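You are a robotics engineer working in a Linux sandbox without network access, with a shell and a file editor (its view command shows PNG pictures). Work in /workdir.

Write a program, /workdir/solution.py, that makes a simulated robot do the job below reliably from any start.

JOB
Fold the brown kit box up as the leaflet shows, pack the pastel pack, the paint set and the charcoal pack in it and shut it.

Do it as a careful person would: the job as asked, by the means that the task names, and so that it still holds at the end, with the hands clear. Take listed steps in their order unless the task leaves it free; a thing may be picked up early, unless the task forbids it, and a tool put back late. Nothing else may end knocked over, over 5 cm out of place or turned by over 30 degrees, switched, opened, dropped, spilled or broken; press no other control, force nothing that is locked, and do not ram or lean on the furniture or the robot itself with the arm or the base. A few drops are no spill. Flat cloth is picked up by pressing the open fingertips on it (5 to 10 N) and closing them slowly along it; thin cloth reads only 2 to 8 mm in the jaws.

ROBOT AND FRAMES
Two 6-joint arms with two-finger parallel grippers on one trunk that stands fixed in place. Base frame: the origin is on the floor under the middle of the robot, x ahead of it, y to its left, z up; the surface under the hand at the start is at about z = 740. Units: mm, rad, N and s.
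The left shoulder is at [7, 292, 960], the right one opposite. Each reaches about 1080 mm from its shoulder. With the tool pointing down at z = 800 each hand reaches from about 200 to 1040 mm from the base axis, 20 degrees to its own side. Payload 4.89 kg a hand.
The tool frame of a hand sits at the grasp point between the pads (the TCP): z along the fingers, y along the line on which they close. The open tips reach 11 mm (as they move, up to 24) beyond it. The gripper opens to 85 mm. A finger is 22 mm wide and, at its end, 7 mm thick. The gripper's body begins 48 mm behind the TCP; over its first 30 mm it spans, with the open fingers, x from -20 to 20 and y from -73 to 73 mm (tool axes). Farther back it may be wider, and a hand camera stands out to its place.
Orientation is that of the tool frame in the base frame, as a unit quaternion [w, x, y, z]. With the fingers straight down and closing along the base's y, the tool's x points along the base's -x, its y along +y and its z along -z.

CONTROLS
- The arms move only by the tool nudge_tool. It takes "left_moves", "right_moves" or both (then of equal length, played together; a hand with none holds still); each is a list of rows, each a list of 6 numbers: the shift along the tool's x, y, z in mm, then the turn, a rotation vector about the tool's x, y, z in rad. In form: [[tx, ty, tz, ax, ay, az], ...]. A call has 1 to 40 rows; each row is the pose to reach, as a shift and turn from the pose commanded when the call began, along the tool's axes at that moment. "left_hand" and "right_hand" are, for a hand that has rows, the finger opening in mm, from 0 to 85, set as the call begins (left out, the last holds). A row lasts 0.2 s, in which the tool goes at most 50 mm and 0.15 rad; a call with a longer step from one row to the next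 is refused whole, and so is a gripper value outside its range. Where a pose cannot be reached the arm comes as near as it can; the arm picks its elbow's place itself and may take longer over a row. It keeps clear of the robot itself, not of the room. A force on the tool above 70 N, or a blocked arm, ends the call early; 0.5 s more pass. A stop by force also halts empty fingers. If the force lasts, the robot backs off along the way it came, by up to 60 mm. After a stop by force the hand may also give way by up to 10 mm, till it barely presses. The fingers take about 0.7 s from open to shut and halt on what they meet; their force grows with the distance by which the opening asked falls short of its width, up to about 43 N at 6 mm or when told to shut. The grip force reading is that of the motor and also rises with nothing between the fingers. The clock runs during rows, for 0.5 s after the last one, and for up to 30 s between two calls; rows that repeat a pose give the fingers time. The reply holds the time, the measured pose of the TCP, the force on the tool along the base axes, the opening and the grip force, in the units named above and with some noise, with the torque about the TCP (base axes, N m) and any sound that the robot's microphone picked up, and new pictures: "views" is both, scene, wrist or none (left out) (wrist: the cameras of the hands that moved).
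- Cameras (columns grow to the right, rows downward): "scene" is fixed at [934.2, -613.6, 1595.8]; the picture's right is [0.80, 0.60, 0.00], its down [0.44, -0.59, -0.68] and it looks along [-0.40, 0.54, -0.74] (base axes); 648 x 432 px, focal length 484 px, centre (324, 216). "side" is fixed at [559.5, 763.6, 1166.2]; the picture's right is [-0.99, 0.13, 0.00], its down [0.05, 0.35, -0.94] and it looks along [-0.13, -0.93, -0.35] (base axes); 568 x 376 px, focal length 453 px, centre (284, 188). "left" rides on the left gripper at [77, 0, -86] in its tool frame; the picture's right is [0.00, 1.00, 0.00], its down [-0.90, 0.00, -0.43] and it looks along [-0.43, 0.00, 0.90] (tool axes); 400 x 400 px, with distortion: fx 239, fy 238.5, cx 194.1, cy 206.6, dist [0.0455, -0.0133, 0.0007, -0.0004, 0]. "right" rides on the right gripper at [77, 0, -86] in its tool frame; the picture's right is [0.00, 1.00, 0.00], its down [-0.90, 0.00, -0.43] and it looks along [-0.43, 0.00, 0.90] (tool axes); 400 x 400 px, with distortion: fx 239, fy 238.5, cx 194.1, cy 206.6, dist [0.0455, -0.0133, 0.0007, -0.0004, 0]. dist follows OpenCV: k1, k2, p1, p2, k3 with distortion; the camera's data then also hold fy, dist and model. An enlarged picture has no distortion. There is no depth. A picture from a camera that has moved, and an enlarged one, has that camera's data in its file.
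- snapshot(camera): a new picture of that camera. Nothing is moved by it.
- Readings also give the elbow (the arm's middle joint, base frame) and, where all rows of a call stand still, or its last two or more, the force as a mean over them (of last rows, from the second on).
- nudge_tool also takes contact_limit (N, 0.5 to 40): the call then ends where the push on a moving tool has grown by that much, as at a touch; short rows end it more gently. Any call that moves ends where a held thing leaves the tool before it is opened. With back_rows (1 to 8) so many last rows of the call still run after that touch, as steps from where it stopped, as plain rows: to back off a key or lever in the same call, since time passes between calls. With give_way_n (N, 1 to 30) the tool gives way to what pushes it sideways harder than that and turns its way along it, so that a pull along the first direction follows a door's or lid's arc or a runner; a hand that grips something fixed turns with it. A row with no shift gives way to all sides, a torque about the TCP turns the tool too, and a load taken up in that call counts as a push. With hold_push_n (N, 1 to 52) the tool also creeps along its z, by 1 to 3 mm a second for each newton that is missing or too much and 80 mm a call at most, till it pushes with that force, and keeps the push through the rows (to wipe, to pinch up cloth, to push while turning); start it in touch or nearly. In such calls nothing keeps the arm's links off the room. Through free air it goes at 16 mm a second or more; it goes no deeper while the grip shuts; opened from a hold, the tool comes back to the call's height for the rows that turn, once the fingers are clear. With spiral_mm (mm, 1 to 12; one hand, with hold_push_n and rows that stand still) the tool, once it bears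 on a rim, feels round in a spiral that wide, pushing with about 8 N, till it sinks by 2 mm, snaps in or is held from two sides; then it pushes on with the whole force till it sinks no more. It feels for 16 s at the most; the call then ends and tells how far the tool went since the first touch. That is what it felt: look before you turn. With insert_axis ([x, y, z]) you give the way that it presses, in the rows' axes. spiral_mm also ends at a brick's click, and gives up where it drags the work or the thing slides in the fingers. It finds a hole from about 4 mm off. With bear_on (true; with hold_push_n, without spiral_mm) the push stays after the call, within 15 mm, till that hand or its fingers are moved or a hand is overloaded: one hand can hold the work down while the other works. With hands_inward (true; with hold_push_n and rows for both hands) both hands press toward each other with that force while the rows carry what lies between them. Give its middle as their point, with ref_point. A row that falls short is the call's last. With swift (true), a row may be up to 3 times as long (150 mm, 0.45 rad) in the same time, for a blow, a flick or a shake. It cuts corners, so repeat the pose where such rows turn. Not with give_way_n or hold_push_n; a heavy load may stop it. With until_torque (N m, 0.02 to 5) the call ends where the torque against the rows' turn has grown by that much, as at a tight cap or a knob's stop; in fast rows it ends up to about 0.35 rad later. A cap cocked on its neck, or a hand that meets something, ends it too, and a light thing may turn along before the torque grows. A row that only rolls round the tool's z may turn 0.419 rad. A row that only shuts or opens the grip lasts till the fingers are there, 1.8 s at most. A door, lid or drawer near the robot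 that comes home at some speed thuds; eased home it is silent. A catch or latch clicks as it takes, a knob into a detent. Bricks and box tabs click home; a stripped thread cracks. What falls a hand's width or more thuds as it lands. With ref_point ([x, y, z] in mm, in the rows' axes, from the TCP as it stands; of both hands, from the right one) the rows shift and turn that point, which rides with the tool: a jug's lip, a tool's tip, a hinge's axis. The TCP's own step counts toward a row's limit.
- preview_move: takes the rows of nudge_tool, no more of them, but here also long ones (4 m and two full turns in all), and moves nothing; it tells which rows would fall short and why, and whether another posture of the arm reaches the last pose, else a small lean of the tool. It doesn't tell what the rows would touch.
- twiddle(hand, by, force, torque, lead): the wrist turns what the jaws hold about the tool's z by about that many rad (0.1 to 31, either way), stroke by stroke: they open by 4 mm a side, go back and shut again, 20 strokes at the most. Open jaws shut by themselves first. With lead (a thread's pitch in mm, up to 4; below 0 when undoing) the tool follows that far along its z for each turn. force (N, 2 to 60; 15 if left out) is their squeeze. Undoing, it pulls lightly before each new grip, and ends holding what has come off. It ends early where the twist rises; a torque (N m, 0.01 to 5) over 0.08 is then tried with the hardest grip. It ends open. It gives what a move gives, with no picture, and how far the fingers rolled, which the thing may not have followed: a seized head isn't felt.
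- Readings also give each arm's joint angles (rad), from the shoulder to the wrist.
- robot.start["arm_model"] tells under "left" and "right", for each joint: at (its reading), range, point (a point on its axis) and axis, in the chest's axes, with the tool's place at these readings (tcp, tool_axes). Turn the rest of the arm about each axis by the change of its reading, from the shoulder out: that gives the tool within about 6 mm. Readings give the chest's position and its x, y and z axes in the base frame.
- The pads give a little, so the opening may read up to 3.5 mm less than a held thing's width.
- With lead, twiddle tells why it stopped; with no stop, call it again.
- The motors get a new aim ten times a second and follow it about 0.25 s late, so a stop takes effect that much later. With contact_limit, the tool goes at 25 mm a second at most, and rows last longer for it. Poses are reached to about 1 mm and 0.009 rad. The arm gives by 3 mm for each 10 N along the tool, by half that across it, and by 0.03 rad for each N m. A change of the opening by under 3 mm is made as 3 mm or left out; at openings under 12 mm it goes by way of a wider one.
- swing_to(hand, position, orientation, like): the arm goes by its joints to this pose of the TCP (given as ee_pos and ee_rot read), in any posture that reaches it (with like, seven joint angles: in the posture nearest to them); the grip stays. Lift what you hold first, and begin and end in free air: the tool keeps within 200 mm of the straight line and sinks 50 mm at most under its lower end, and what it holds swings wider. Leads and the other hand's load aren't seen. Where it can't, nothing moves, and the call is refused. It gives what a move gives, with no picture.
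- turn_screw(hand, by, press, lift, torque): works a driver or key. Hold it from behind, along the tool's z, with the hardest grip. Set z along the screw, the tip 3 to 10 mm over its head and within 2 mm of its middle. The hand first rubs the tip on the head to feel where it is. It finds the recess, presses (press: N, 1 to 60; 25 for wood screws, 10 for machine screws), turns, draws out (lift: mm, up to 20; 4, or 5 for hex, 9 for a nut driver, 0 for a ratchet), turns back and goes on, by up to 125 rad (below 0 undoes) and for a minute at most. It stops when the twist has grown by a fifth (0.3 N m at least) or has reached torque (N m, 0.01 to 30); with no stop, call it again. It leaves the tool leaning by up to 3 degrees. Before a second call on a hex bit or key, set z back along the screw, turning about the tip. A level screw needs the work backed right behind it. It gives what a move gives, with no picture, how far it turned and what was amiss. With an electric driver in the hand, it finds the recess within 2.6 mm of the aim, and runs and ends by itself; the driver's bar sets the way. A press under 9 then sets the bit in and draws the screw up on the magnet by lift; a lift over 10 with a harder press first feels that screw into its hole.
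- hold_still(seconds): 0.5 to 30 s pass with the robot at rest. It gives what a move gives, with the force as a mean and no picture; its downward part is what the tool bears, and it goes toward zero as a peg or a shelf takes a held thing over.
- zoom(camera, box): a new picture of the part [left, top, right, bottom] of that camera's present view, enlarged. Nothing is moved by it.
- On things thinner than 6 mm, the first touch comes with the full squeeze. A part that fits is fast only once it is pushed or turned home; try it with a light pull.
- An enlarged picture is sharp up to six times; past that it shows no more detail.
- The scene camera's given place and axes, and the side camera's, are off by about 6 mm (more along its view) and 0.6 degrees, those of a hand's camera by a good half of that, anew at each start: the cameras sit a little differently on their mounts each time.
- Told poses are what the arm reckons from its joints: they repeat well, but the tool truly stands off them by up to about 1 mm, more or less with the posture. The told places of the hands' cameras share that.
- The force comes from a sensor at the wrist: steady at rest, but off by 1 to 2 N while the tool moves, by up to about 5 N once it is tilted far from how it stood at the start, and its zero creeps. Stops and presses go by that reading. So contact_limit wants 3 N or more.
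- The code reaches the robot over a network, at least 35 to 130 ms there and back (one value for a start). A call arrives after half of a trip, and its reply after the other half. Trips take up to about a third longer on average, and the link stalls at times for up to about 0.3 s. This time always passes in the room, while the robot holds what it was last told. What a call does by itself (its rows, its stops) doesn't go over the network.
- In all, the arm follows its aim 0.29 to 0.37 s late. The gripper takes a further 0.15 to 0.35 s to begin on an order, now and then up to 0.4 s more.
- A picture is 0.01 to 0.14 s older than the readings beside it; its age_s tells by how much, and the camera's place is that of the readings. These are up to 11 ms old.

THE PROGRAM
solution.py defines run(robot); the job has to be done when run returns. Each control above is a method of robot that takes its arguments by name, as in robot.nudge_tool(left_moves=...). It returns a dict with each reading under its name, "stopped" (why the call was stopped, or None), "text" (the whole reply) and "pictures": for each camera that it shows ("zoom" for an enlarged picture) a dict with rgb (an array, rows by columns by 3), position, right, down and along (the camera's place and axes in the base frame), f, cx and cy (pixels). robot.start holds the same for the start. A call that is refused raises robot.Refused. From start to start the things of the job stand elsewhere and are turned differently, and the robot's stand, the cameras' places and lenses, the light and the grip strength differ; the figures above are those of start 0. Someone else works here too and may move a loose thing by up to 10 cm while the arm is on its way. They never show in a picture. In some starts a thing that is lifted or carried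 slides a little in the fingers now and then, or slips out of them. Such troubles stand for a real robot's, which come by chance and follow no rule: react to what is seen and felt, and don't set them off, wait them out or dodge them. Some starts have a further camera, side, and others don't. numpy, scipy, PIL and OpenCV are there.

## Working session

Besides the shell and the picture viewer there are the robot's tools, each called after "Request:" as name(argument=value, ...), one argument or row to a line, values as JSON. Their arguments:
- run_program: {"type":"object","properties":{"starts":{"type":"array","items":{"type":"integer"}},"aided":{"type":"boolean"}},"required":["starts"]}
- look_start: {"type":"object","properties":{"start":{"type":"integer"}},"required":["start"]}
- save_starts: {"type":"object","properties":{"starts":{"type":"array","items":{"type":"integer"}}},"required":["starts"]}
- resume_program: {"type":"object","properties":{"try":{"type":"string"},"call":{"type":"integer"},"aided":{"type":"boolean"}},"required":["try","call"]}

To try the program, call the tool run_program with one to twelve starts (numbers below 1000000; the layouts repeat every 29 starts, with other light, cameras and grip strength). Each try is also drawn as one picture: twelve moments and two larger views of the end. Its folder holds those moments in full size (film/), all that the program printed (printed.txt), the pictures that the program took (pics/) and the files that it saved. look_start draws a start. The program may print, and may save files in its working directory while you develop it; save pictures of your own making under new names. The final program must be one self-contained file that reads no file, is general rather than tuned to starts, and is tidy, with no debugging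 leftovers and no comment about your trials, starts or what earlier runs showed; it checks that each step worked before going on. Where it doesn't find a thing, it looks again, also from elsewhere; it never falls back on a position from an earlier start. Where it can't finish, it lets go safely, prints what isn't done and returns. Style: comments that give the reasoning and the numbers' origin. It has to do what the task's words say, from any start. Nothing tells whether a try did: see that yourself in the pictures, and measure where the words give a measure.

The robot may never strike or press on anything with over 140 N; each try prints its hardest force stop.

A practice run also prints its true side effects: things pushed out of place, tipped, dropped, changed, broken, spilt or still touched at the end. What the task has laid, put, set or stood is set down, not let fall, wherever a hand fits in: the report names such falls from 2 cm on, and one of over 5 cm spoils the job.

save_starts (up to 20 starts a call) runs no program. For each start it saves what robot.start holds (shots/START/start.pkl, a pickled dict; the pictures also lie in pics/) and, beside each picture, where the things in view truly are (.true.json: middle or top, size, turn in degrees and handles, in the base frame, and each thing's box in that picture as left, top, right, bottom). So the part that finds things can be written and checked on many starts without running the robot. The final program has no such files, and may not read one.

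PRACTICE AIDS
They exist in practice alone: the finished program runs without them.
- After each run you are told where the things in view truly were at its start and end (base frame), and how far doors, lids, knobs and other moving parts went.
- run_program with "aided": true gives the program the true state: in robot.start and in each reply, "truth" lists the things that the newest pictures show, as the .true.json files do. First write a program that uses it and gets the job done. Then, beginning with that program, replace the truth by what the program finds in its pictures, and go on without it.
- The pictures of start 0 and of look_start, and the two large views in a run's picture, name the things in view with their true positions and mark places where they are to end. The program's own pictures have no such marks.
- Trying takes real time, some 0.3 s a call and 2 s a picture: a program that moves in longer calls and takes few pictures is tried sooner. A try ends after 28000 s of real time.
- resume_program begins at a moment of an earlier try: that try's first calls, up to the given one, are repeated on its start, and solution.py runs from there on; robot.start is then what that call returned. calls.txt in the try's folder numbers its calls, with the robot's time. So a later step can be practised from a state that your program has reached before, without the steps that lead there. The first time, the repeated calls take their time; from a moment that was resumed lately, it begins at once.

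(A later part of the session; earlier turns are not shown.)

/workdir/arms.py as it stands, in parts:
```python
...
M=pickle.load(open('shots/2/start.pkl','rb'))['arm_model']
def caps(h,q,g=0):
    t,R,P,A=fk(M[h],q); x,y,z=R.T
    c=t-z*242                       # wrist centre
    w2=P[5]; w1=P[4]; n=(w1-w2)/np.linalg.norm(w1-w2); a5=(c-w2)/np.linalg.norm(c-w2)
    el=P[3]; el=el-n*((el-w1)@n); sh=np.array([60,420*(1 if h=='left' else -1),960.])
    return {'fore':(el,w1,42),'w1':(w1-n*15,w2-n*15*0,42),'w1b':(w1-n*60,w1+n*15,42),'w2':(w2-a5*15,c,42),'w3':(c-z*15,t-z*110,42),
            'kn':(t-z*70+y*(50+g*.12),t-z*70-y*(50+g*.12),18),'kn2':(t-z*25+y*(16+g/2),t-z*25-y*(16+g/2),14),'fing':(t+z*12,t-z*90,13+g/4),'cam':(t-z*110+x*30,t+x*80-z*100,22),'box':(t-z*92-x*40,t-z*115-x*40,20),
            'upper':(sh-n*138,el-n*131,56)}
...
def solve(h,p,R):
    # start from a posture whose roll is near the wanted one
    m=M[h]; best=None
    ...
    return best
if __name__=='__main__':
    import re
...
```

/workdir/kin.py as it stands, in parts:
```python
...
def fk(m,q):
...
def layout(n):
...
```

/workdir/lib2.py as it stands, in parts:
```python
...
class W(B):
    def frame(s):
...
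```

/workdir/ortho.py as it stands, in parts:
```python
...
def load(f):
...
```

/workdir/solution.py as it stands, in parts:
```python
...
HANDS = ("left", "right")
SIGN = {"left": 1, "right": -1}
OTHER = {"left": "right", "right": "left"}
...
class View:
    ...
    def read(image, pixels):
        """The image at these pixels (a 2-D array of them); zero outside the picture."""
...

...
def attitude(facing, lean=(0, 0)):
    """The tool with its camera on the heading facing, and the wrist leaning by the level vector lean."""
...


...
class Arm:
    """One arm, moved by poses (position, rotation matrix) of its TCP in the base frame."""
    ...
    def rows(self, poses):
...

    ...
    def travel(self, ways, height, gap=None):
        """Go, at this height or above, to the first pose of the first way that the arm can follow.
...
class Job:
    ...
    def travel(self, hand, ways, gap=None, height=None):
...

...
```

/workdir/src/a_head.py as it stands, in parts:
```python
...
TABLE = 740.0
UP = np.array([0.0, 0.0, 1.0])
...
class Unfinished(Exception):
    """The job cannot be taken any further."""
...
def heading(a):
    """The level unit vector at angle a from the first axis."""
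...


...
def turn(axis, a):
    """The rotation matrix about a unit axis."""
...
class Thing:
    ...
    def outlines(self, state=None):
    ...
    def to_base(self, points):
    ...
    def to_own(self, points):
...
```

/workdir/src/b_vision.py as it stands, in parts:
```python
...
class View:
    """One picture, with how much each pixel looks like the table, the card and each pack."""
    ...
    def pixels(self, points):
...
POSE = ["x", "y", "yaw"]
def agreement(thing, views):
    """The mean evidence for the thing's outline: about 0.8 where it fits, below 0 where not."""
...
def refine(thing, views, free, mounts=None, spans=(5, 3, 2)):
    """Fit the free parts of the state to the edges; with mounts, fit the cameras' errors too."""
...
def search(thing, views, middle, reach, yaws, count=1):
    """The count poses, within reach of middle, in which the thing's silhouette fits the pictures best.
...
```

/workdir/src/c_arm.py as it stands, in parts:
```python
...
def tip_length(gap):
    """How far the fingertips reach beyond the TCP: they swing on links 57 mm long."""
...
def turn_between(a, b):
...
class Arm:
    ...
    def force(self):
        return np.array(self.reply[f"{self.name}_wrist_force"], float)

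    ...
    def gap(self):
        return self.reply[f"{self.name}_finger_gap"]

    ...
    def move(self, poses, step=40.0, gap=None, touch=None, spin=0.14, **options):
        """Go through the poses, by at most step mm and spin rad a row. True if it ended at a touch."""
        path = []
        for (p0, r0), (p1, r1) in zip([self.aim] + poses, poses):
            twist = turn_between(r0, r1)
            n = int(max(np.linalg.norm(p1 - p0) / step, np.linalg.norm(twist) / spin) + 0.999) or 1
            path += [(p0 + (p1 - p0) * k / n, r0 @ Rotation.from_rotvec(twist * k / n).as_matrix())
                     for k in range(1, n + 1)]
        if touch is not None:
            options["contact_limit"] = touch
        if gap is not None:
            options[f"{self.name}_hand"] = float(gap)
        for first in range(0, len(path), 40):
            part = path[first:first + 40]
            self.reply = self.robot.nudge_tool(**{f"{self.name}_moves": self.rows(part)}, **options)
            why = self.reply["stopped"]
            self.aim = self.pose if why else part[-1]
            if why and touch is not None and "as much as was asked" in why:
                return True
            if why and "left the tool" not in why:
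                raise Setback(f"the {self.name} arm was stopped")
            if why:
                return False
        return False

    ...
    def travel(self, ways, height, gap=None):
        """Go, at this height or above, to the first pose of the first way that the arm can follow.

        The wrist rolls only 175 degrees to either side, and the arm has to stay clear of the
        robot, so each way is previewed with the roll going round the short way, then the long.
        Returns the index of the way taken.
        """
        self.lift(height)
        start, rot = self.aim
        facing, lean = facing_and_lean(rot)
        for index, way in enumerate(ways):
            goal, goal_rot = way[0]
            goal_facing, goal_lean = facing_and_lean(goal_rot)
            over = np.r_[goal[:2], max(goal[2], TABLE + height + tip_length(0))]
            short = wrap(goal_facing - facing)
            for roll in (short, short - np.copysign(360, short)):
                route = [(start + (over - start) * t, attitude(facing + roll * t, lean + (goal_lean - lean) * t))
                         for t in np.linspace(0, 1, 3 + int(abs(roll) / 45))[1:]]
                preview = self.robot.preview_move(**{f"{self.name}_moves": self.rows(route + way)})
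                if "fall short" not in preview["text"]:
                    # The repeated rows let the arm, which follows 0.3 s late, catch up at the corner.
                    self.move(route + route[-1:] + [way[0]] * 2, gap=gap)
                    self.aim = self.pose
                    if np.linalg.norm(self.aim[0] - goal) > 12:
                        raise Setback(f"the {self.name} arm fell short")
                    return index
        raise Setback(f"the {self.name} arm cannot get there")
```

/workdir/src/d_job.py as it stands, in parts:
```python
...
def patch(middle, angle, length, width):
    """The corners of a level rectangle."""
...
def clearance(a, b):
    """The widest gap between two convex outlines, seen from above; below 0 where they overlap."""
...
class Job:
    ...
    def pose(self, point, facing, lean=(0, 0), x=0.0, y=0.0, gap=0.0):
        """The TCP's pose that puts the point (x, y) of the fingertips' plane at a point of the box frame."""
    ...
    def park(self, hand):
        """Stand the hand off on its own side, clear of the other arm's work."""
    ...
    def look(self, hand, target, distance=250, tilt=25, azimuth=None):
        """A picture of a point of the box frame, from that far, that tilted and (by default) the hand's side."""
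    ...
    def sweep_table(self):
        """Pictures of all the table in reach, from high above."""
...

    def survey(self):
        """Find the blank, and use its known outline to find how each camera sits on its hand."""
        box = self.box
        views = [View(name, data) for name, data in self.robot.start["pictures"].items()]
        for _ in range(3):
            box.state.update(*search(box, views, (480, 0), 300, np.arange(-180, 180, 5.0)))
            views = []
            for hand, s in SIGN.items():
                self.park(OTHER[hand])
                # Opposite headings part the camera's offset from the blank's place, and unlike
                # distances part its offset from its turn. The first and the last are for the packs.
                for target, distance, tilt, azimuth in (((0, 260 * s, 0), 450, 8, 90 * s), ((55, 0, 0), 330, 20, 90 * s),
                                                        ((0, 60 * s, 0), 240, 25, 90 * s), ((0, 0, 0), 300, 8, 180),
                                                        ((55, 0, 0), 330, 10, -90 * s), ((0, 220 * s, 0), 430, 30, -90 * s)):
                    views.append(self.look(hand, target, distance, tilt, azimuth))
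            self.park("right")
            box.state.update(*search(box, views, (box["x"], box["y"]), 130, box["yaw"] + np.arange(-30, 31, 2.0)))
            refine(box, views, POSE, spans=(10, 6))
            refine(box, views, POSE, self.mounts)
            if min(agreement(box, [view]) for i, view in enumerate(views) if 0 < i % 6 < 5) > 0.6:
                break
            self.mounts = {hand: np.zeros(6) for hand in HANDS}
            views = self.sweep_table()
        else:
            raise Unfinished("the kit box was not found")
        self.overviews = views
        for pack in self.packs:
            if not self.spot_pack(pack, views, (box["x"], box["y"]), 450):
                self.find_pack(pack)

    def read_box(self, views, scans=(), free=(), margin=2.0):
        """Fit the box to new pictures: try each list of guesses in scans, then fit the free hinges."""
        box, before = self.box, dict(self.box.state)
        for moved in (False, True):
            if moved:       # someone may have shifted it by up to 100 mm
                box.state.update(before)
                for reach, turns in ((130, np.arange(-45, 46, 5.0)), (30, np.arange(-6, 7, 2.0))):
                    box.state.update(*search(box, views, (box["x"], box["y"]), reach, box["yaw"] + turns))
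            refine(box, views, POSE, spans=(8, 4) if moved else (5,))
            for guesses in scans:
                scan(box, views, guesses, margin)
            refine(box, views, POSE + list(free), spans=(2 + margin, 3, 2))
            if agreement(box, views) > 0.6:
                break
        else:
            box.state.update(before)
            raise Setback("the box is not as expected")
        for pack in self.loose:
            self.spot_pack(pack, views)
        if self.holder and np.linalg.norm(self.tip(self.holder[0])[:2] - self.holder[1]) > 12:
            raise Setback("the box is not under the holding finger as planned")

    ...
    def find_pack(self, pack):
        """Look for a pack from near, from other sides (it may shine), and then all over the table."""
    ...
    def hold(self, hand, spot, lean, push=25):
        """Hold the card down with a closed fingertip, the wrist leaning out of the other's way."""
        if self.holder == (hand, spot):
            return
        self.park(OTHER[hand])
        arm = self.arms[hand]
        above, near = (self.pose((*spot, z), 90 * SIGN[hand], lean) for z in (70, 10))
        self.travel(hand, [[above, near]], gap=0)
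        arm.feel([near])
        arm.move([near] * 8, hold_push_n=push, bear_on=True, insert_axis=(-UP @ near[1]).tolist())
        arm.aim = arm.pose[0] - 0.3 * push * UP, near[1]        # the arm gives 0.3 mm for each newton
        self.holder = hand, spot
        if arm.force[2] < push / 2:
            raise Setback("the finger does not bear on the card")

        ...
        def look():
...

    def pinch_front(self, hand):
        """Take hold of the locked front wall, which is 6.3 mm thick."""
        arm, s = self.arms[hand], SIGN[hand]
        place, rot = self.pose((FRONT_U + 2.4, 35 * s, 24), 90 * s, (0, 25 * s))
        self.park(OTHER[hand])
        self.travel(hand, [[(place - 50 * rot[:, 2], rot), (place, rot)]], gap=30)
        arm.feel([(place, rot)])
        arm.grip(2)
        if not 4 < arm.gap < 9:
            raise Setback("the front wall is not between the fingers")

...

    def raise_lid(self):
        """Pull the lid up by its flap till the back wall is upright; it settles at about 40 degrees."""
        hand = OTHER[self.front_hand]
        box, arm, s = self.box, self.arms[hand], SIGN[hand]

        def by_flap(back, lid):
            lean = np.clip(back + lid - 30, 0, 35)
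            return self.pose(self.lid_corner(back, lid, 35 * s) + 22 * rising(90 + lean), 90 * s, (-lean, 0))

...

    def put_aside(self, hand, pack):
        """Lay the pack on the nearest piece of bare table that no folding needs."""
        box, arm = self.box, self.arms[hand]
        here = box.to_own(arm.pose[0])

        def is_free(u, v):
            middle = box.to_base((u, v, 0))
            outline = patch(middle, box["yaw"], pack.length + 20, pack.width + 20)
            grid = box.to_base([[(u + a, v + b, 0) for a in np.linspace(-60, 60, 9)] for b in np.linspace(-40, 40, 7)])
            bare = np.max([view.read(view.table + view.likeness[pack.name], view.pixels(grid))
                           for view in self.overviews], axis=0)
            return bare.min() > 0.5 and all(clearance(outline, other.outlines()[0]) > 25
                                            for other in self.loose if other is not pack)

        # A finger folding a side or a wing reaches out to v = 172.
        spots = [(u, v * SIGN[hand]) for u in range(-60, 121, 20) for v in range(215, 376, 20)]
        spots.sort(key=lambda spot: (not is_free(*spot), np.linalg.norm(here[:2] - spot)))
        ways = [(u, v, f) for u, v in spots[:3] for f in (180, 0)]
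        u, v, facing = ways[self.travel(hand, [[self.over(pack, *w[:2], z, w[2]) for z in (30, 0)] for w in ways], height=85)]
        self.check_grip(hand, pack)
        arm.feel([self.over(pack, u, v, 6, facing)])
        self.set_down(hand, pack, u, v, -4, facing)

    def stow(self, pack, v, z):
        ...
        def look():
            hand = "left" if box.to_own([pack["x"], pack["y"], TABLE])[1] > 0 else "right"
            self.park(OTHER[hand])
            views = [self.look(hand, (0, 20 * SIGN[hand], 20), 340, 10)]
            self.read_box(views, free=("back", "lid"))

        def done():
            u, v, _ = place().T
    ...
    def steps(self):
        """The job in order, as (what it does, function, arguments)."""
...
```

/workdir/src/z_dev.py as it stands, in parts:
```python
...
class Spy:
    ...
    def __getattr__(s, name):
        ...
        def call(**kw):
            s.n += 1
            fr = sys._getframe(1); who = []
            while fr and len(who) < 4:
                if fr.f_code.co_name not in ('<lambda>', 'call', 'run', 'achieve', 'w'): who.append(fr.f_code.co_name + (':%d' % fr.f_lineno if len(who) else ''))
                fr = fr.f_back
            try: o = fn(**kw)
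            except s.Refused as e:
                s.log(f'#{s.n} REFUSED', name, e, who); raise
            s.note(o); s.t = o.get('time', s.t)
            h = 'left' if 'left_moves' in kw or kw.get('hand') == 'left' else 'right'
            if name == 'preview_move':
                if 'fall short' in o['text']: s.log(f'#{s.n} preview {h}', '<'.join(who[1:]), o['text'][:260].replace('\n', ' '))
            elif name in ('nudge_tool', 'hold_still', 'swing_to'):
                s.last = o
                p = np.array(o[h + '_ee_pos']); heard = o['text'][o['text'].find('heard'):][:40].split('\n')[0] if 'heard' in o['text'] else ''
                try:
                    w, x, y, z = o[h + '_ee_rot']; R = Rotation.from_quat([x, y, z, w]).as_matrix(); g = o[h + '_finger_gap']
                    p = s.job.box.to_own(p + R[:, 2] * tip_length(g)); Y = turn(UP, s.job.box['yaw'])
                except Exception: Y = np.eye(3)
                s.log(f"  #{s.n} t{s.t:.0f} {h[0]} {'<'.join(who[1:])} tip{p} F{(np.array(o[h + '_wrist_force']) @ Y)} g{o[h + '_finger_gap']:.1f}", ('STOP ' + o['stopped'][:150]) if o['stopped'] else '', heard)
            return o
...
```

View /workdir/runs/035_start2/film.png

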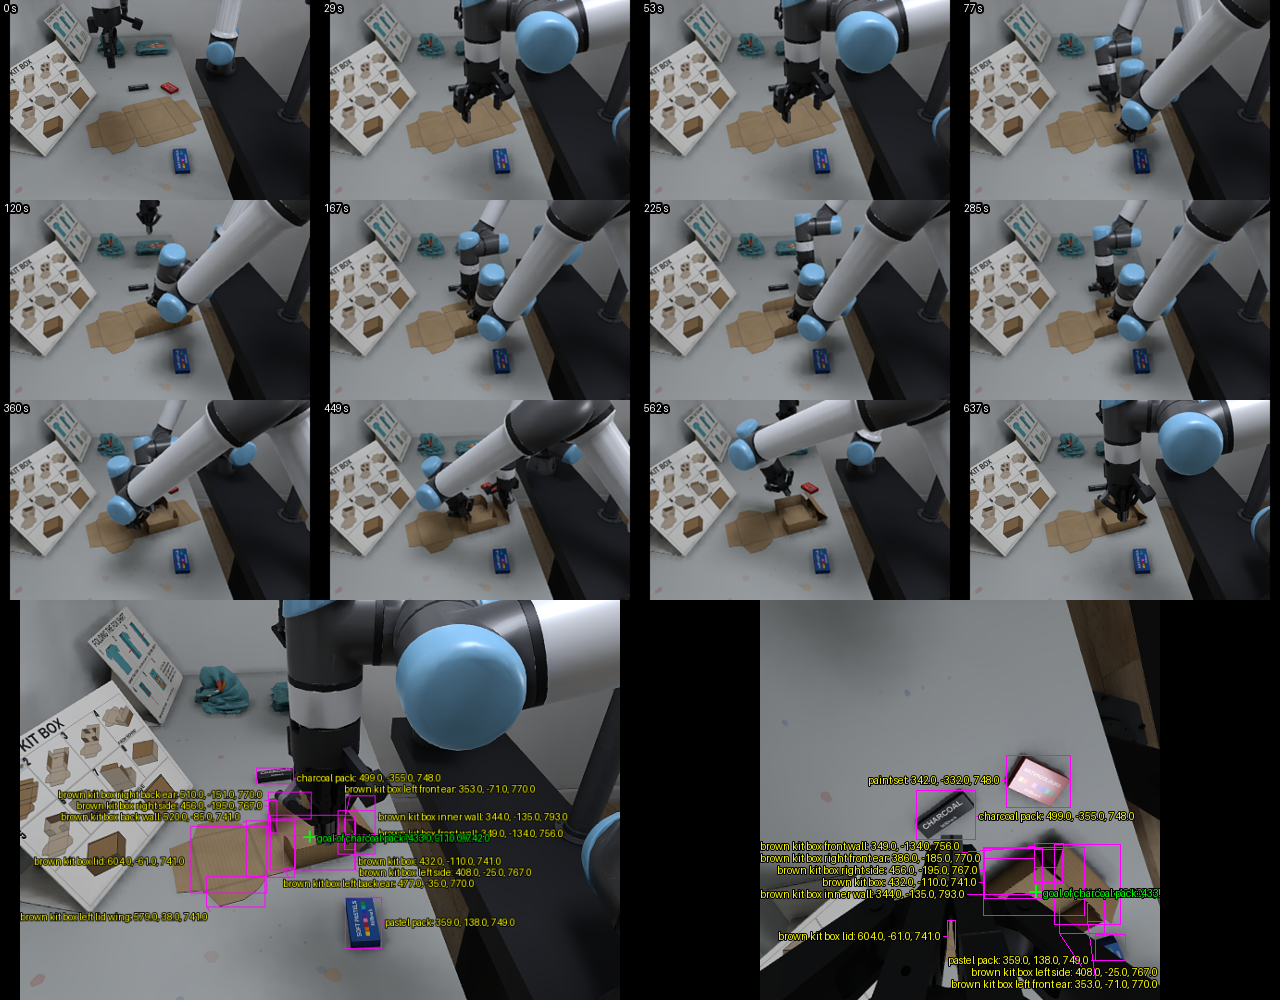

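```bash
cd /workdir; cat > t6.py <<'E'
exec(''.join(open(f'src/{n}.py').read() for n in('a_head','b_vision','c_arm')))
import pickle
def run(robot):
    rng=np.random.default_rng(0); out=[]
    A={h:Arm(robot,h) for h in HANDS}
    for h,s in SIGN.items():
        o=OTHER[h]
        A[o].travel([[(np.array([430,-560.*s,1100]),attitude(-120*s))]],300)
        A[h].travel([[(np.array([480,100.*s,950]),attitude(90*s))]],200)
        for k in range(150):
            y=rng.uniform(-180,330)*s; z=rng.choice([770,800,880]); lean=(rng.uniform(-32,12),s*rng.uniform(-20,28)); f=(90+rng.uniform(-38,38))*s if k%3 else rng.uniform(-38,38)+rng.choice([0,180])
            R=attitude(f,lean); xs=np.r_[480,np.arange(440,130,-10)]
            P=[(np.array([x,y,z]),R) for x in xs]
            r=robot.preview_move(**{h+'_moves':A[h].rows(P)})
            out.append((h,P,r['text'],A[h].reply[h+'_joint angles']))
    pickle.dump(out,open('prev.pkl','wb')); print(r.keys())
E
cp t6.py solution.py; python3 - <<'E'
import pickle,numpy as np
np.set_printoptions(precision=1,suppress=True,linewidth=160)
for n in (2,5,18):
    S=pickle.load(open(f'shots/{n}/start.pkl','rb')); m=S['arm_model']['right']; print(S['chest position'])
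print(m['range'],np.array(m['point']),np.array(m['axis']),m['at'])
E
```

```text
[0.1, -0.1, 960.0]
[0.2, 0.1, 960.0]
[0.0, -0.1, 960.0]
[[-2.96706, 2.96706], [-1.65806, 1.95477], [0.0, 0.0], [0.03491, 2.86234], [-1.15192, 4.76475], [-2.96706, 2.96706], [-3.05433, 3.05433]] [[  60.  -420.     0. ]
 [  52.2 -282.2    0. ]
 [  52.2 -282.2    0. ]
 [  81.6 -411.8  424.4]
 [ 464.4 -390.2  343. ]
 [ 457.3 -263.4  343. ]
 [ 557.1 -257.8  242.9]] [[ 0.   0.   1. ]
 [-0.1  1.   0. ]
 [ 0.   0.   0. ]
 [-0.1  1.   0. ]
 [ 0.1 -1.   0. ]
 [-1.  -0.1  0. ]
 [-0.   0.  -1. ]] [0.05637, 0.05184, 0.0, 1.7284, 1.77989, 1.5708, 0.0562]
```

Request:
run_program(
  starts=[25],
  aided=true,
)

```text
start 25: the program crashed; ended at 0 s after 0 calls; force stops 0; side effects: none; picture: runs/036_start25/film.png
truly, at the start (base frame, mm): brown kit box middle [532.0, 55.0, 741.0], turned -78.0 degrees; pastel pack middle [505.0, 260.0, 749.0], turned 146.0 degrees; brown kit box inside top [533.0, 55.0, 742.0], turned -78.0 degrees; paint set middle [481.0, -242.0, 748.0], turned -57.0 degrees; charcoal pack middle [591.0, -294.0, 748.0], turned 98.0 degrees; brown kit box left back ear middle [597.0, 184.0, 741.0], turned to 0.0 degrees (shut 90.0, open 0.0); brown kit box left side middle [508.0, 165.0, 741.0], turned to -0.0 degrees (shut 90.0, open 0.0); brown kit box left lid wing middle [688.0, 194.0, 741.0], turned to 0.0 degrees (shut 90.0, open 0.0); brown kit box back wall middle [621.0, 75.0, 741.0], turned to -0.0 degrees (shut 90.0, open 0.0); brown kit box lid middle [707.0, 93.0, 741.0], turned to -0.0 degrees (shut 90.0, open 0.0); brown kit box left front ear middle [419.0, 145.0, 741.0], turned to -0.0 degrees (shut 90.0, open 0.0); brown kit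 box lid flap middle [788.0, 111.0, 741.0], turned to -0.0 degrees (shut 90.0, open 0.0); brown kit box front wall middle [443.0, 36.0, 741.0], turned to -0.0 degrees (shut 90.0, open 0.0); brown kit box right back ear middle [644.0, -35.0, 741.0], turned to 0.0 degrees (shut 90.0, open 0.0); brown kit box right side middle [556.0, -55.0, 741.0], turned to -0.0 degrees (shut 90.0, open 0.0); brown kit box right lid wing middle [732.0, -6.0, 741.0], turned to 0.0 degrees (shut 90.0, open 0.0)
truly, at the end (base frame, mm): brown kit box middle [532.0, 55.0, 741.0], turned -78.0 degrees; pastel pack middle [505.0, 260.0, 749.0], turned 146.0 degrees; brown kit box inside top [533.0, 55.0, 742.0], turned -78.0 degrees; paint set middle [481.0, -242.0, 748.0], turned -57.0 degrees; charcoal pack middle [591.0, -294.0, 748.0], turned 98.0 degrees; brown kit box left back ear middle [597.0, 184.0, 741.0], turned to 0.0 degrees (shut 90.0, open 0.0); brown kit box left side middle [508.0, 165.0, 741.0], turned to -0.0 degrees (shut 90.0, open 0.0); brown kit box left lid wing middle [688.0, 194.0, 741.0], turned to 0.0 degrees (shut 90.0, open 0.0); brown kit box back wall middle [621.0, 75.0, 741.0], turned to -0.0 degrees (shut 90.0, open 0.0); brown kit box lid middle [707.0, 93.0, 741.0], turned to -0.0 degrees (shut 90.0, open 0.0); brown kit box left front ear middle [419.0, 145.0, 741.0], turned to -0.0 degrees (shut 90.0, open 0.0); brown kit box lid flap middle [788.0, 111.0, 741.0], turned to -0.0 degrees (shut 90.0, open 0.0); brown kit box front wall middle [443.0, 36.0, 741.0], turned to -0.0 degrees (shut 90.0, open 0.0); brown kit box right back ear middle [644.0, -35.0, 741.0], turned to 0.0 degrees (shut 90.0, open 0.0); brown kit box right side middle [556.0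, -55.0, 741.0], turned to -0.0 degrees (shut 90.0, open 0.0); brown kit box right lid wing middle [732.0, -6.0, 741.0], turned to 0.0 degrees (shut 90.0, open 0.0)
truly, parts that move: brown kit box left back ear turns from 90 (shut) to 0 (open) degrees: 0 at the start, 0 to 0 on the way, 0 at the end; brown kit box left side turns from 90 (shut) to 0 (open) degrees: -0 at the start, -0 to -0 on the way, -0 at the end; brown kit box left lid wing turns from 90 (shut) to 0 (open) degrees: 0 at the start, 0 to 0 on the way, 0 at the end; brown kit box back wall turns from 90 (shut) to 0 (open) degrees: -0 at the start, -0 to -0 on the way, -0 at the end; brown kit box lid turns from 90 (shut) to 0 (open) degrees: -0 at the start, -0 to -0 on the way, -0 at the end; brown kit box left front ear turns from 90 (shut) to 0 (open) degrees: -0 at the start, -0 to -0 on the way, -0 at the end; brown kit box lid flap turns from 90 (shut) to 0 (open) degrees: -0 at the start, -0 to -0 on the way, -0 at the end; brown kit box front wall turns from 90 (shut) to 0 (open) degrees: -0 at the start, -0 to -0 on the way, -0 at the end
Traceback (most recent call last):
  File "solution.py", line 1, in <module>
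    exec(''.join(open(f'src/{n}.py').read() for n in('a_head','b_vision','c_arm')))
         ~~~~~~~^^^^^^^^^^^^^^^^^^^^^^^^^^^^^^^^^^^^^^^^^^^^^^^^^^^^^^^^^^^^^^^^^^
  File "solution.py", line 1, in <genexpr>
    exec(''.join(open(f'src/{n}.py').read() for n in('a_head','b_vision','c_arm')))
                 ~~~~^^^^^^^^^^^^^^^
FileNotFoundError: [Errno 2] No such file or directory: 'src/a_head.py'
```

```bash
cd /workdir; (cat src/a_head.py src/b_vision.py src/c_arm.py; tail -n +2 t6.py) > solution.py
```

```text
(no output)
```

Request:
run_program(
  starts=[25],
  aided=true,
)

```text
start 25: the program ran to its end; ended at 56 s after 310 calls; force stops 0; side effects: none; picture: runs/037_start25/film.png
truly, at the start (base frame, mm): brown kit box middle [532.0, 55.0, 741.0], turned -78.0 degrees; pastel pack middle [505.0, 260.0, 749.0], turned 146.0 degrees; brown kit box inside top [533.0, 55.0, 742.0], turned -78.0 degrees; paint set middle [481.0, -242.0, 748.0], turned -57.0 degrees; charcoal pack middle [591.0, -294.0, 748.0], turned 98.0 degrees; brown kit box left back ear middle [597.0, 184.0, 741.0], turned to 0.0 degrees (shut 90.0, open 0.0); brown kit box left side middle [508.0, 165.0, 741.0], turned to -0.0 degrees (shut 90.0, open 0.0); brown kit box left lid wing middle [688.0, 194.0, 741.0], turned to 0.0 degrees (shut 90.0, open 0.0); brown kit box back wall middle [621.0, 75.0, 741.0], turned to -0.0 degrees (shut 90.0, open 0.0); brown kit box lid middle [707.0, 93.0, 741.0], turned to -0.0 degrees (shut 90.0, open 0.0); brown kit box left front ear middle [419.0, 145.0, 741.0], turned to -0.0 degrees (shut 90.0, open 0.0); brown kit box lid flap middle [788.0, 111.0, 741.0], turned to -0.0 degrees (shut 90.0, open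 0.0); brown kit box front wall middle [443.0, 36.0, 741.0], turned to -0.0 degrees (shut 90.0, open 0.0); brown kit box right back ear middle [644.0, -35.0, 741.0], turned to 0.0 degrees (shut 90.0, open 0.0); brown kit box right side middle [556.0, -55.0, 741.0], turned to -0.0 degrees (shut 90.0, open 0.0); brown kit box right lid wing middle [732.0, -6.0, 741.0], turned to 0.0 degrees (shut 90.0, open 0.0)
truly, at the end (base frame, mm): brown kit box middle [532.0, 55.0, 741.0], turned -78.0 degrees; pastel pack middle [505.0, 260.0, 749.0], turned 146.0 degrees; brown kit box inside top [533.0, 55.0, 742.0], turned -78.0 degrees; paint set middle [481.0, -242.0, 748.0], turned -57.0 degrees; charcoal pack middle [591.0, -294.0, 748.0], turned 98.0 degrees; brown kit box right front ear middle [466.0, -74.0, 741.0], turned to -0.0 degrees (shut 90.0, open 0.0); brown kit box right side middle [556.0, -55.0, 741.0], turned to -0.0 degrees (shut 90.0, open 0.0); brown kit box front wall middle [443.0, 36.0, 741.0], turned to -0.0 degrees (shut 90.0, open 0.0); brown kit box wall top middle [415.0, 30.0, 741.0], turned to -0.0 degrees (shut 90.0, open 0.0); brown kit box inner wall middle [387.0, 24.0, 741.0], turned to -0.0 degrees (shut 90.0, open 0.0); brown kit box right back ear middle [644.0, -35.0, 741.0], turned to 0.0 degrees (shut 90.0, open 0.0); brown kit box back wall middle [621.0, 75.0, 741.0], turned to -0.0 degrees (shut 90.0, open 0.0); brown kit box left front ear middle [419.0, 145.0, 741.0], turned to -0.0 degrees (shut 90.0, open 0.0); brown kit box left side middle [508.0, 165.0, 741.0], turned to -0.0 degrees (shut 90.0, open 0.0); brown kit box right lid wing middle [732.0, -6.0, 741.0], turned to 0.0 degrees (shut 90.0, open 0.0); brown kit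 box lid middle [707.0, 93.0, 741.0], turned to -0.0 degrees (shut 90.0, open 0.0)
truly, parts that move: brown kit box left back ear turns from 90 (shut) to 0 (open) degrees: 0 at the start, 0 to 0 on the way, 0 at the end; brown kit box left side turns from 90 (shut) to 0 (open) degrees: -0 at the start, -0 to -0 on the way, -0 at the end; brown kit box left lid wing turns from 90 (shut) to 0 (open) degrees: 0 at the start, 0 to 0 on the way, 0 at the end; brown kit box back wall turns from 90 (shut) to 0 (open) degrees: -0 at the start, -0 to -0 on the way, -0 at the end; brown kit box lid turns from 90 (shut) to 0 (open) degrees: -0 at the start, -0 to -0 on the way, -0 at the end; brown kit box left front ear turns from 90 (shut) to 0 (open) degrees: -0 at the start, -0 to -0 on the way, -0 at the end; brown kit box lid flap turns from 90 (shut) to 0 (open) degrees: -0 at the start, -0 to -0 on the way, -0 at the end; brown kit box front wall turns from 90 (shut) to 0 (open) degrees: -0 at the start, -0 to -0 on the way, -0 at the end
dict_keys(['stopped', 'text', 'every row is in reach', 'truth', 'pictures'])
```

```bash
cd /workdir; cat > t7.py <<'E'
from arms import *
import re,collections
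np.set_printoptions(precision=2,suppress=True,linewidth=160)
D=pickle.load(open('runs/037_start25/prev.pkl','rb')); C=collections.Counter(); rows=[]
for h,P,text,q0 in D:
    k=re.search(r'\(row (\d+): ([^;]*); short by ([\d.]+)',text)
    why=k.group(2) if k else 'ok'; C[why]+=1
    if not k or int(k.group(1))<2: continue
    i=int(k.group(1))-1; p=P[i][0]+[float(k.group(3)),0,0]; q,e=solve(h,p,P[i][1]); t,R,J,A=fk(M[h],q); s=1 if h=='left' else -1
    rows.append((why,h,q,p,R))
print(C); pickle.dump(rows,open('guard.pkl','wb'))
for why,h,q,p,R in sorted([r for r in rows if 'body' in r[0]],key=lambda r:r[2][3])[::4]:
    s=np.array([1,1 if h=='left' else -1,1]); c=caps(h,q)
    print(h[0],q[[0,1,3,4,5]],(p*s).round(),((p-R[:,2]*242)*s).round(),(c['w1'][0]*s).round(),(c['cam'][1]*s).round())
E
python3 t7.py
```

```text
Counter({"the arm would meet the robot's body": 208, 'ok': 69, 'joint 6 at its end (1 is at the shoulder)': 14, 'the arm would meet the other arm': 9})
r [1.15 0.56 1.81 2.38 1.76] [ 223. -164.  800.] [ 181. -181. 1038.] [ 242.  -44. 1037.] [221. -93. 907.]
l [1.22 0.59 1.91 2.63 2.07] [ 249. -146.  800.] [ 132. -160. 1011.] [202. -29. 998.] [206. -73. 895.]
l [1.24 0.58 1.95 2.65 2.12] [ 241. -132.  800.] [ 114. -150. 1005.] [187. -19. 993.] [146. -75. 864.]
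l [1.   0.44 2.   2.38 1.52] [219. -97. 800.] [ 237. -102. 1041.] [ 277.   42. 1047.] [230. -19. 901.]
l [0.96 0.48 2.03 2.37 1.46] [216. -78. 770.] [ 256.  -89. 1008.] [ 290.   57. 1022.] [272. -13. 865.]
r [1.04 0.58 2.06 2.96 1.57] [ 245. -157.  770.] [ 208.  -92. 1000.] [255.  47. 969.] [228. -53. 843.]
r [1.1  0.57 2.11 2.72 2.17] [295. -34. 770.] [171. -89. 970.] [225.  51. 966.] [180. -77. 808.]
l [1.16 0.63 2.14 3.37 1.76] [ 221. -174.  800.] [126. -68. 996.] [196.  52. 940.] [249. -88. 891.]
l [0.91 0.48 2.18 2.95 1.22] [ 219. -139.  800.] [ 246.  -36. 1017.] [275. 109. 989.] [253. -28. 855.]
r [0.99 0.35 2.22 2.66 1.6 ] [220. -52. 800.] [ 201.  -36. 1041.] [ 240.  109. 1031.] [245.  28. 897.]
r [0.88 0.43 2.23 2.89 1.24] [ 220. -108.  800.] [ 246.  -18. 1023.] [ 271.  128. 1000.] [232.   3. 862.]
r [0.94 0.3  2.24 2.53 1.52] [203. -24. 800.] [ 216.  -19. 1042.] [ 247.  128. 1043.] [143. -67. 904.]
r [0.88 0.33 2.27 2.7  1.39] [219. -51. 800.] [ 237.   -6. 1037.] [ 260.  143. 1027.] [256.  40. 882.]
l [0.81 0.25 2.28 2.4  1.42] [213.  15. 800.] [ 261.   18. 1037.] [ 273.  167. 1050.] [198.  88. 904.]
l [1.15 0.41 2.34 3.07 1.9 ] [206. -45. 800.] [ 106.  -12. 1018.] [170. 121. 987.] [104. -78. 869.]
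l [0.83 0.28 2.36 2.43 1.73] [230.  93. 770.] [ 236.   32. 1004.] [ 252.  180. 1025.] [220. 144. 887.]
l [0.86 0.23 2.43 2.42 1.65] [184. 102. 770.] [ 206.   47. 1005.] [ 227.  194. 1028.] [114.  88. 877.]
l [1.   0.26 2.45 2.68 2.07] [244. 101. 800.] [ 149.   33. 1012.] [ 189.  178. 1014.] [174. 146. 897.]
l [1.06 0.33 2.47 2.88 2.15] [246.  81. 800.] [ 123.   33. 1002.] [172. 174. 994.] [158. 132. 878.]
r [0.92 0.39 2.5  2.94 2.1 ] [276. 117. 770.] [172.  52. 979.] [200. 199. 973.] [161.  91. 821.]
r [0.75 0.26 2.52 2.83 1.38] [201.  44. 770.] [ 225.   85. 1007.] [ 228.  235. 1003.] [138.  30. 881.]
r [0.96 0.26 2.55 3.08 1.79] [221.  49. 800.] [ 142.   71. 1028.] [ 178.  214. 1001.] [155. 129. 876.]
r [0.78 0.23 2.58 2.78 1.9 ] [246. 158. 770.] [196.  97. 999.] [ 204.  247. 1002.] [244. 206. 888.]
r [0.6  0.16 2.6  2.87 1.24] [219.  53. 800.] [ 242.  133. 1027.] [ 223.  281. 1016.] [264. 152. 867.]
l [1.03 0.17 2.62 2.82 2.05] [203. 141. 800.] [ 103.   88. 1014.] [ 148.  232. 1011.] [ 96. 160. 868.]
r [ 0.4  -0.1   2.66  2.3   1.74] [218. 251. 800.] [ 257.  190. 1031.] [ 212.  331. 1056.] [208. 298. 919.]
l [ 0.11 -0.69  2.67  1.77  1.77] [189. 320. 880.] [ 231.  267. 1112.] [ 146.  389. 1132.] [161. 361. 998.]
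l [ 0.45 -0.13  2.69  2.32  1.77] [205. 254. 800.] [ 235.  186. 1030.] [ 196.  329. 1054.] [266. 288. 907.]
l [-0.47 -0.72  2.7   1.79  1.25] [275. 292. 880.] [ 279.  380. 1105.] [ 141.  436. 1124.] [303. 399. 945.]
r [0.6  0.19 2.71 3.03 1.66] [245. 156. 770.] [ 209.  156. 1009.] [190. 304. 997.] [245. 234. 871.]
r [0.73 0.11 2.73 3.09 1.59] [216. 109. 800.] [ 166.  146. 1034.] [ 168.  294. 1009.] [242. 189. 897.]
r [0.73 0.21 2.75 3.32 1.57] [223.  92. 800.] [ 159.  151. 1026.] [165. 297. 990.] [178. 190. 869.]
r [ 0.25 -0.52  2.77  2.52  1.7 ] [283. 258. 880.] [ 212.  243. 1111.] [ 146.  375. 1083.] [221. 325. 970.]
l [-0.07 -0.82  2.77  2.09  1.54] [256. 291. 880.] [ 221.  296. 1119.] [ 115.  401. 1105.] [199. 360. 971.]
r [-0.11  0.33  2.77  3.39  1.37] [394. 274. 770.] [322. 314. 998.] [215. 415. 970.] [324. 355. 840.]
r [0.62 0.26 2.77 3.45 1.51] [251. 101. 800.] [ 180.  169. 1021.] [171. 314. 981.] [199. 200. 862.]
l [-0.05 -0.54  2.77  2.33  1.09] [284. 185. 880.] [ 257.  296. 1094.] [ 152.  403. 1084.] [240. 294. 931.]
l [-0.35  0.39  2.77  3.28  1.02] [410. 269. 770.] [343. 381. 974.] [211. 452. 962.] [309. 327. 824.]
l [0.4  0.26 2.78 3.39 1.9 ] [336. 244. 800.] [ 233.  201. 1015.] [190. 341. 981.] [366. 216. 921.]
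r [-0.15  0.02  2.78  2.65  1.3 ] [293. 255. 770.] [ 317.  324. 1001.] [ 203.  419. 1016.] [318. 358. 842.]
l [0.15 0.44 2.78 3.62 1.51] [371. 223. 770.] [280. 250. 992.] [206. 375. 953.] [275. 280. 832.]
l [ 0.27 -0.16  2.78  2.6   1.42] [231. 195. 800.] [ 244.  230. 1039.] [ 177.  365. 1040.] [274. 279. 887.]
r [0.61 0.4  2.78 3.69 1.7 ] [292. 131. 800.] [ 178.  174. 1009.] [171. 315. 960.] [217. 218. 857.]
l [0.08 0.51 2.78 3.66 1.17] [361. 164. 770.] [291. 266. 978.] [207. 385. 943.] [366. 275. 834.]
l [-0.17  0.1   2.78  3.14  1.4 ] [386. 296. 800.] [ 318.  327. 1030.] [ 205.  422. 1004.] [377. 387. 890.]
l [-0.05  0.18  2.78  3.14  1.08] [354. 186. 800.] [ 311.  299. 1010.] [207. 405. 992.] [311. 297. 847.]
r [ 0.42 -0.04  2.78  2.81  1.88] [265. 264. 800.] [ 220.  202. 1030.] [ 175.  345. 1023.] [238. 315. 914.]
l [0.51 0.09 2.78 3.1  1.83] [279. 216. 800.] [ 203.  186. 1028.] [ 172.  332. 1005.] [211. 275. 891.]
l [ 0.22 -0.09  2.79  2.77  1.78] [284. 284. 800.] [ 257.  239. 1036.] [ 183.  370. 1029.] [269. 344. 912.]
r [0.19 0.55 2.79 3.95 1.39] [384. 176. 800.] [258. 245. 995.] [199. 371. 937.] [379. 269. 887.]
l [-0.4   0.17  2.79  2.98  1.19] [375. 310. 770.] [337. 392. 994.] [201. 456. 993.] [345. 417. 833.]
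l [0.39 0.05 2.79 2.85 1.49] [224. 187. 770.] [ 230.  206. 1011.] [ 179.  348. 1010.] [294. 238. 865.]
```

```bash
cd /workdir; cat > t8.py <<'E'
from arms import *
np.set_printoptions(precision=1,suppress=True,linewidth=160)
rows=[r for r in pickle.load(open('guard.pkl','rb')) if 'body' in r[0] and r[2][3]<2.62]
print(len(rows))
def dist(c,X,Z,names):
    best=[]
    for n in names:
        a,b,r=c[n]; P=a+(b-a)*np.linspace(0,1,8)[:,None]
        d=np.hypot(np.maximum(P[:,0]-X,0),np.maximum(P[:,2]-Z,0)).min()-r; best.append((d,n))
    return min(best)
C=[caps(h,q,85) for _,h,q,p,R in rows]; N=['w1','w1b','w2','w3','kn','kn2','fing','cam','box']
res=[]
for X in range(60,170,10):
    for Z in range(780,960,10):
        d=np.array([dist(c,X,Z,N)[0] for c in C]); res.append((d.std(),X,Z,d.mean()))
res.sort(); print(np.array(res[:6])); _,X,Z,m=res[0]
import collections
by=collections.defaultdict(list)
for c in C: d,n=dist(c,X,Z,N); by[n].append(d)
for n,v in by.items(): print(n,len(v),np.percentile(v,[0,25,50,75,100]))
E
python3 t8.py; python3 - <<'E'
import json,glob
from kin import *
for n in (2,21,25,10): print(layout(n).get('leaflet'))
E
```

```text
96
[[  6.2 160.  830.   -7.8]
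 [  6.2 150.  820.    3.2]
 [  6.4 160.  820.   -5.6]
 [  6.5 140.  810.   14.8]
 [  6.8 150.  810.    6. ]
 [  6.9 140.  820.   12.2]]
fing 18 [-34.2 -16.3 -11.   -3.2   5.5]
kn 31 [-14.6  -8.7  -3.6  -1.4   5.5]
kn2 42 [-14.  -11.4  -8.2  -6.4   1.5]
cam 5 [-20.7 -17.1  -7.8  -7.6  -1.7]
{'name': 'leaflet', 'centre': [860.0, -158.0, 873.0], 'size': [420.0, 193.0, 265.0], 'yaw': -108.0, 'tilt': 0, 'foot_top_z': [740.0, 1005.0], 'box': [-16, 216, 226, 417]}
{'name': 'leaflet', 'centre': [803.0, -84.0, 873.0], 'size': [420.0, 193.0, 265.0], 'yaw': -95.0, 'tilt': 0, 'foot_top_z': [740.0, 1005.0], 'box': [-16, 214, 217, 417]}
None
{'name': 'leaflet', 'centre': [901.0, 51.0, 873.0], 'size': [420.0, 193.0, 265.0], 'yaw': -80.0, 'tilt': 0, 'foot_top_z': [740.0, 1005.0], 'box': [-16, 193, 192, 417]}
```

```bash
cd /workdir; cat > mock.py <<'E'
import sys,re,collections,pickle
exec(''.join(open(f'src/{n}.py').read() for n in('a_head','b_vision','c_arm','d_job')))
from arms import M,caps
from kin import fk,layout
np.set_printoptions(precision=1,suppress=True,linewidth=200)
def ikc(m,p,R,q):
    q=q.copy()
    for k in range(25):
        t,Q,P,A=fk(m,q);e=np.r_[p-t,300*Rotation.from_matrix(R@Q.T).as_rotvec()]
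        if np.linalg.norm(e)<1:break
        J=np.vstack([np.cross(A,t-P).T,300*A.T]);d=np.linalg.solve(J.T@J+100*np.eye(7),J.T@e);q+=d*min(1,0.3/np.abs(d).max())
    return q,np.linalg.norm(e)
LIN=np.linspace(0,1,14)[:,None]
def pts(c,skip=()):
    P=[];r=[];n=[]
    for k,(a,b,rad) in c.items():
        if k not in skip: P.append(a+(b-a)*LIN); r+=[rad]*14; n+=[k]*14
    return np.vstack(P),np.array(r),n
GR=('kn','kn2','fing','cam','box')
class Mock:
    class Refused(Exception): pass
    def __init__(s,n,T=None):
        S=pickle.load(open(f'shots/{n}/start.pkl','rb')); s.start=S; s.T=T or layout(n)
        s.q={h:np.array(S[h+'_joint angles'],float) for h in HANDS}; s.P={h:Arm(s,h).pose for h in HANDS}; s.g={h:85. for h in HANDS}; s.F={h:np.zeros(3) for h in HANDS}
        s.worst={}; s.step=''; s.fails=[]
    def reply(s,stop=None):
        o={'stopped':stop,'text':'click','pictures':{}}
        for h in HANDS:
            x,y,z,w=Rotation.from_matrix(s.P[h][1]).as_quat(); o.update({h+'_ee_pos':s.P[h][0],h+'_ee_rot':[w,x,y,z],h+'_wrist_force':s.F[h],h+'_finger_gap':s.g[h]})
        return o
    def margins(s,h,q,g):
        c=caps(h,q,g); P,r,n=pts(c); m={'elbow':(2.77-q[3])*300,'roll':np.degrees(3.054-abs(q[6]))}
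        k=np.array([x not in('upper','fore') for x in n])
        m['body']=(np.hypot(np.maximum(P[:,0]-150,0),np.maximum(P[:,2]-820,0))-r)[k].min()-8
        o=OTHER[h]; Q,r2,n2=pts(caps(o,s.q[o],s.g[o])); D=cdist(P,Q)-r[:,None]-r2
        gg=np.outer([x in GR for x in n],[x in GR for x in n2])
        m['arm']=D[~gg].min()-GUARD; m['grip']=D[gg].min()
        L=s.T.get('leaflet')
        if L:
            a=heading(L['yaw']+90); l=(P-L['centre']); d=l@a+96.5; w=np.abs(l@heading(L['yaw']))-210; z=P[:,2]-740
            t=np.clip((d*134+z*265)/297**2,0,1); m['leaf']=(np.sqrt((d-134*t)**2+(z-265*t)**2+np.maximum(w,0)**2)-r).min()
        return m
    def run_rows(s,h,rows,g):
        p0,R0=s.P[h]; q=s.q[h]; prev=(p0,R0); worst={}
        for row in rows:
            p,R=p0+R0@row[:3],R0@Rotation.from_rotvec(row[3:]).as_matrix(); tw=turn_between(prev[1],R)
            n=int(max(np.linalg.norm(p-prev[0])/60,np.linalg.norm(tw)/0.4))+1
            if np.linalg.norm(p-prev[0])<12 and np.linalg.norm(tw)<0.1 and row is not rows[-1]: continue
            for k in range(1,n+1):
                q,e=ikc(M[h],prev[0]+(p-prev[0])*k/n,prev[1]@Rotation.from_rotvec(tw*k/n).as_matrix(),q)
                m=s.margins(h,q,g); m['ik']=3-e if e>3 else 99
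                for a,b in m.items(): worst[a]=min(worst.get(a,1e9),b)
            prev=(p,R)
        return q,prev,worst
    def who(s):
        fr=sys._getframe(2); w=[]
        while fr: w.append(fr.f_code.co_name); fr=fr.f_back
        return [x for x in w if x not in('<lambda>','move','feel','achieve','act','travel','grip','lift','<module>','one','main')]
    def preview_move(s,**kw):
        (k,rows),=kw.items(); h=k.split('_')[0]; _,_,w=s.run_rows(h,rows,s.g[h])
        bad={a:round(w[a]) for a in('elbow','roll','body','arm','ik') if w[a]<0}
        if bad: s.fails.append((h[0],s.who()[0],bad))
        return {'text':'would fall short' if bad else 'ok','every row is in reach':not bad}
    def nudge_tool(s,**kw):
        h='left' if 'left_moves' in kw else 'right'; rows=kw[h+'_moves']; who=s.who(); s.fails=[]
        assert 1<=len(rows)<=40
        a=np.vstack([np.zeros(6),rows]); assert np.linalg.norm(np.diff(a[:,:3],axis=0),axis=1).max()<=50
        if h+'_hand' in kw:
            g=kw[h+'_hand']; assert 0<=g<=85; s.g[h]=6 if who[0]=='pinch_front' and g==2 else 1.5 if who[0]=='raise_lid' and g==0 else g+1.5 if who[0]=='pick_up' else g
        s.q[h],s.P[h],w=s.run_rows(h,rows,s.g[h]); s.F[h]=np.array([0,0,kw.get('hold_push_n',0)])
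        for a,b in w.items():
            key=(who[0],a); s.worst[key]=min(s.worst.get(key,1e9),b)
        z=s.P[h][0][2]+s.P[h][1][2,2]*tip_length(s.g[h])-TABLE
        if 'contact_limit' in kw and z<-3 and who[0]=='fold':
            s.P[h]=(s.P[h][0]-z*UP,s.P[h][1]); return s.reply('as much as was asked')
        return s.reply()
    def hold_still(s,**kw): return s.reply()
GUARD=0
class Dry(Job):
    def picture(self,hand): return None
    def read_box(self,*a,**k): pass
    def spot_pack(self,*a,**k): return True
    def check_grip(self,*a): pass
    def recover(self): raise Unfinished(str(self.robot.fails))
    def survey(self):
        T=self.robot.T; t=T['brown kit box']; self.box.state.update(x=t['centre'][0],y=t['centre'][1],yaw=t['yaw']+90)
        for p in self.packs: t=T[p.name]; p.state.update(x=t['centre'][0],y=t['centre'][1],yaw=t['yaw'])
        self.calibration_views()
    def make_room(self,outlines):
        try: Job.make_room(self,outlines)
        except Setback as e:
            if 'aside' not in str(e): raise
            self.robot.notes.append('aside')
            if self.last_hold: self.hold(*self.last_hold)
    last_hold=None
    def achieve(self,what,look,done,act,hold=None): self.last_hold=hold; Job.achieve(self,what,look,done,act,hold)
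    def is_bare(self,*a): return True
def one(n,verbose=False):
    r=Mock(n); r.notes=[]; j=Dry(r); out=[]
    for what,step,args in j.steps():
        try: step(*args)
        except (Unfinished,Setback) as e: out.append(f'FAIL {what}: {e} {r.fails}'); break
    lim={'elbow':0,'roll':0,'body':0,'arm':0,'grip':3,'leaf':12,'ik':0}
    out+=[f'{w}.{a}={v:.0f}' for (w,a),v in r.worst.items() if v<lim[a]]
    t=r.T['brown kit box']; return f"{n} {t['centre'][:2]} {t['yaw']+90:.0f} {r.notes} "+' '.join(out)
if __name__=='__main__':
    import multiprocessing as mp
    with mp.Pool(2) as p:
        for l in p.imap(one,[int(a) for a in sys.argv[1:]] or range(29)): print(l[:700],flush=True)
E
python3 - <<'E'
s=open('src/d_job.py').read()
i=s.index("    def survey(self):");j=s.index("    def read_box(")
s=s[:i]+'''    def calibration_views(self):
        """Six pictures from each hand: the first and the last are for the packs beside the blank.

        Opposite headings part a camera's offset from the blank's place, and unlike distances
        part its offset from its turn.
        """
        views = []
        for hand, s in SIGN.items():
            self.park(OTHER[hand])
            for target, distance, tilt, azimuth in (
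                    ((0, 260 * s, 0), 450, 8, 90 * s), ((55, 0, 0), 330, 20, 90 * s), ((0, 60 * s, 0), 240, 25, 90 * s),
                    ((0, 0, 0), 300, 8, 180), ((55, 0, 0), 330, 10, -90 * s), ((0, 220 * s, 0), 430, 30, -90 * s)):
                views.append(self.look(hand, target, distance, tilt, azimuth))
        self.park("right")
        return views

    def survey(self):
        """Find the blank, and use its known outline to find how each camera sits on its hand."""
        box = self.box
        views = [View(name, data) for name, data in self.robot.start["pictures"].items()]
        for _ in range(3):
            box.state.update(*search(box, views, (480, 0), 300, np.arange(-180, 180, 5.0)))
            views = self.calibration_views()
            box.state.update(*search(box, views, (box["x"], box["y"]), 130, box["yaw"] + np.arange(-30, 31, 2.0)))
            refine(box, views, POSE, spans=(10, 6))
            refine(box, views, POSE, self.mounts)
            if min(agreement(box, [view]) for i, view in enumerate(views) if 0 < i % 6 < 5) > 0.6:
                break
            self.mounts = {hand: np.zeros(6) for hand in HANDS}
            views = self.sweep_table()
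        else:
            raise Unfinished("the kit box was not found")
        self.overviews = views
        for pack in self.packs:
            if not self.spot_pack(pack, views, (box["x"], box["y"]), 450):
                self.find_pack(pack)

'''+s[j:]
i=s.index("    def put_aside(");j=s.index("        # A finger folding a side or a wing reaches")
s=s[:i]+'''    def is_bare(self, pack, u, v):
        """Whether the first pictures show nothing but table, or this pack, around a point of the box frame."""
        grid = self.box.to_base([[(u + a, v + b, 0) for a in np.linspace(-60, 60, 9)] for b in np.linspace(-40, 40, 7)])
        bare = np.max([view.read(view.table + view.likeness[pack.name], view.pixels(grid)) for view in self.overviews], axis=0)
        return bare.mean() > 0.95

    def put_aside(self, hand, pack):
        """Lay the pack on the nearest piece of bare table that no folding needs."""
        box, arm = self.box, self.arms[hand]
        here = box.to_own(arm.pose[0])

        def is_free(u, v):
            outline = patch(box.to_base((u, v, 0)), box["yaw"], pack.length + 20, pack.width + 20)
            return self.is_bare(pack, u, v) and all(clearance(outline, other.outlines()[0]) > 25
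                                                    for other in self.loose if other is not pack)

'''+s[j:]
s=s.replace('''            self.read_box(views, free=("back", "lid"))

        def done''','''            self.read_box(views, free=("back", "lid"))

        def done''')
open('src/d_job.py','w').write(s)
s=open('src/c_arm.py').read()
s=s.replace('''if "fall short" not in preview["text"]:''','''if preview["every row is in reach"]:''')
open('src/c_arm.py','w').write(s)
E
grep -a -o "every row is in reach[^,]*," runs/037*/prev.pkl | head -1; export OMP_NUM_THREADS=1 OPENBLAS_NUM_THREADS=1; time python3 mock.py 2 25
```

```text
2 [425.0, -108.0] 17 [] FAIL locking the front wall: [('r', 'roll_in', {'elbow': -5}), ('r', 'roll_in', {'elbow': -5, 'roll': -97})] [('r', 'roll_in', {'elbow': -5}), ('r', 'roll_in', {'elbow': -5, 'roll': -97})] fold.grip=-9
25 [532.0, 55.0] 12 ['aside'] fold.grip=-9 roll_in.grip=-9 click_tabs.grip=-3
locking the front wall: the right arm cannot get there
real	0m3.452s
user	0m4.460s
sys	0m0.089s
```

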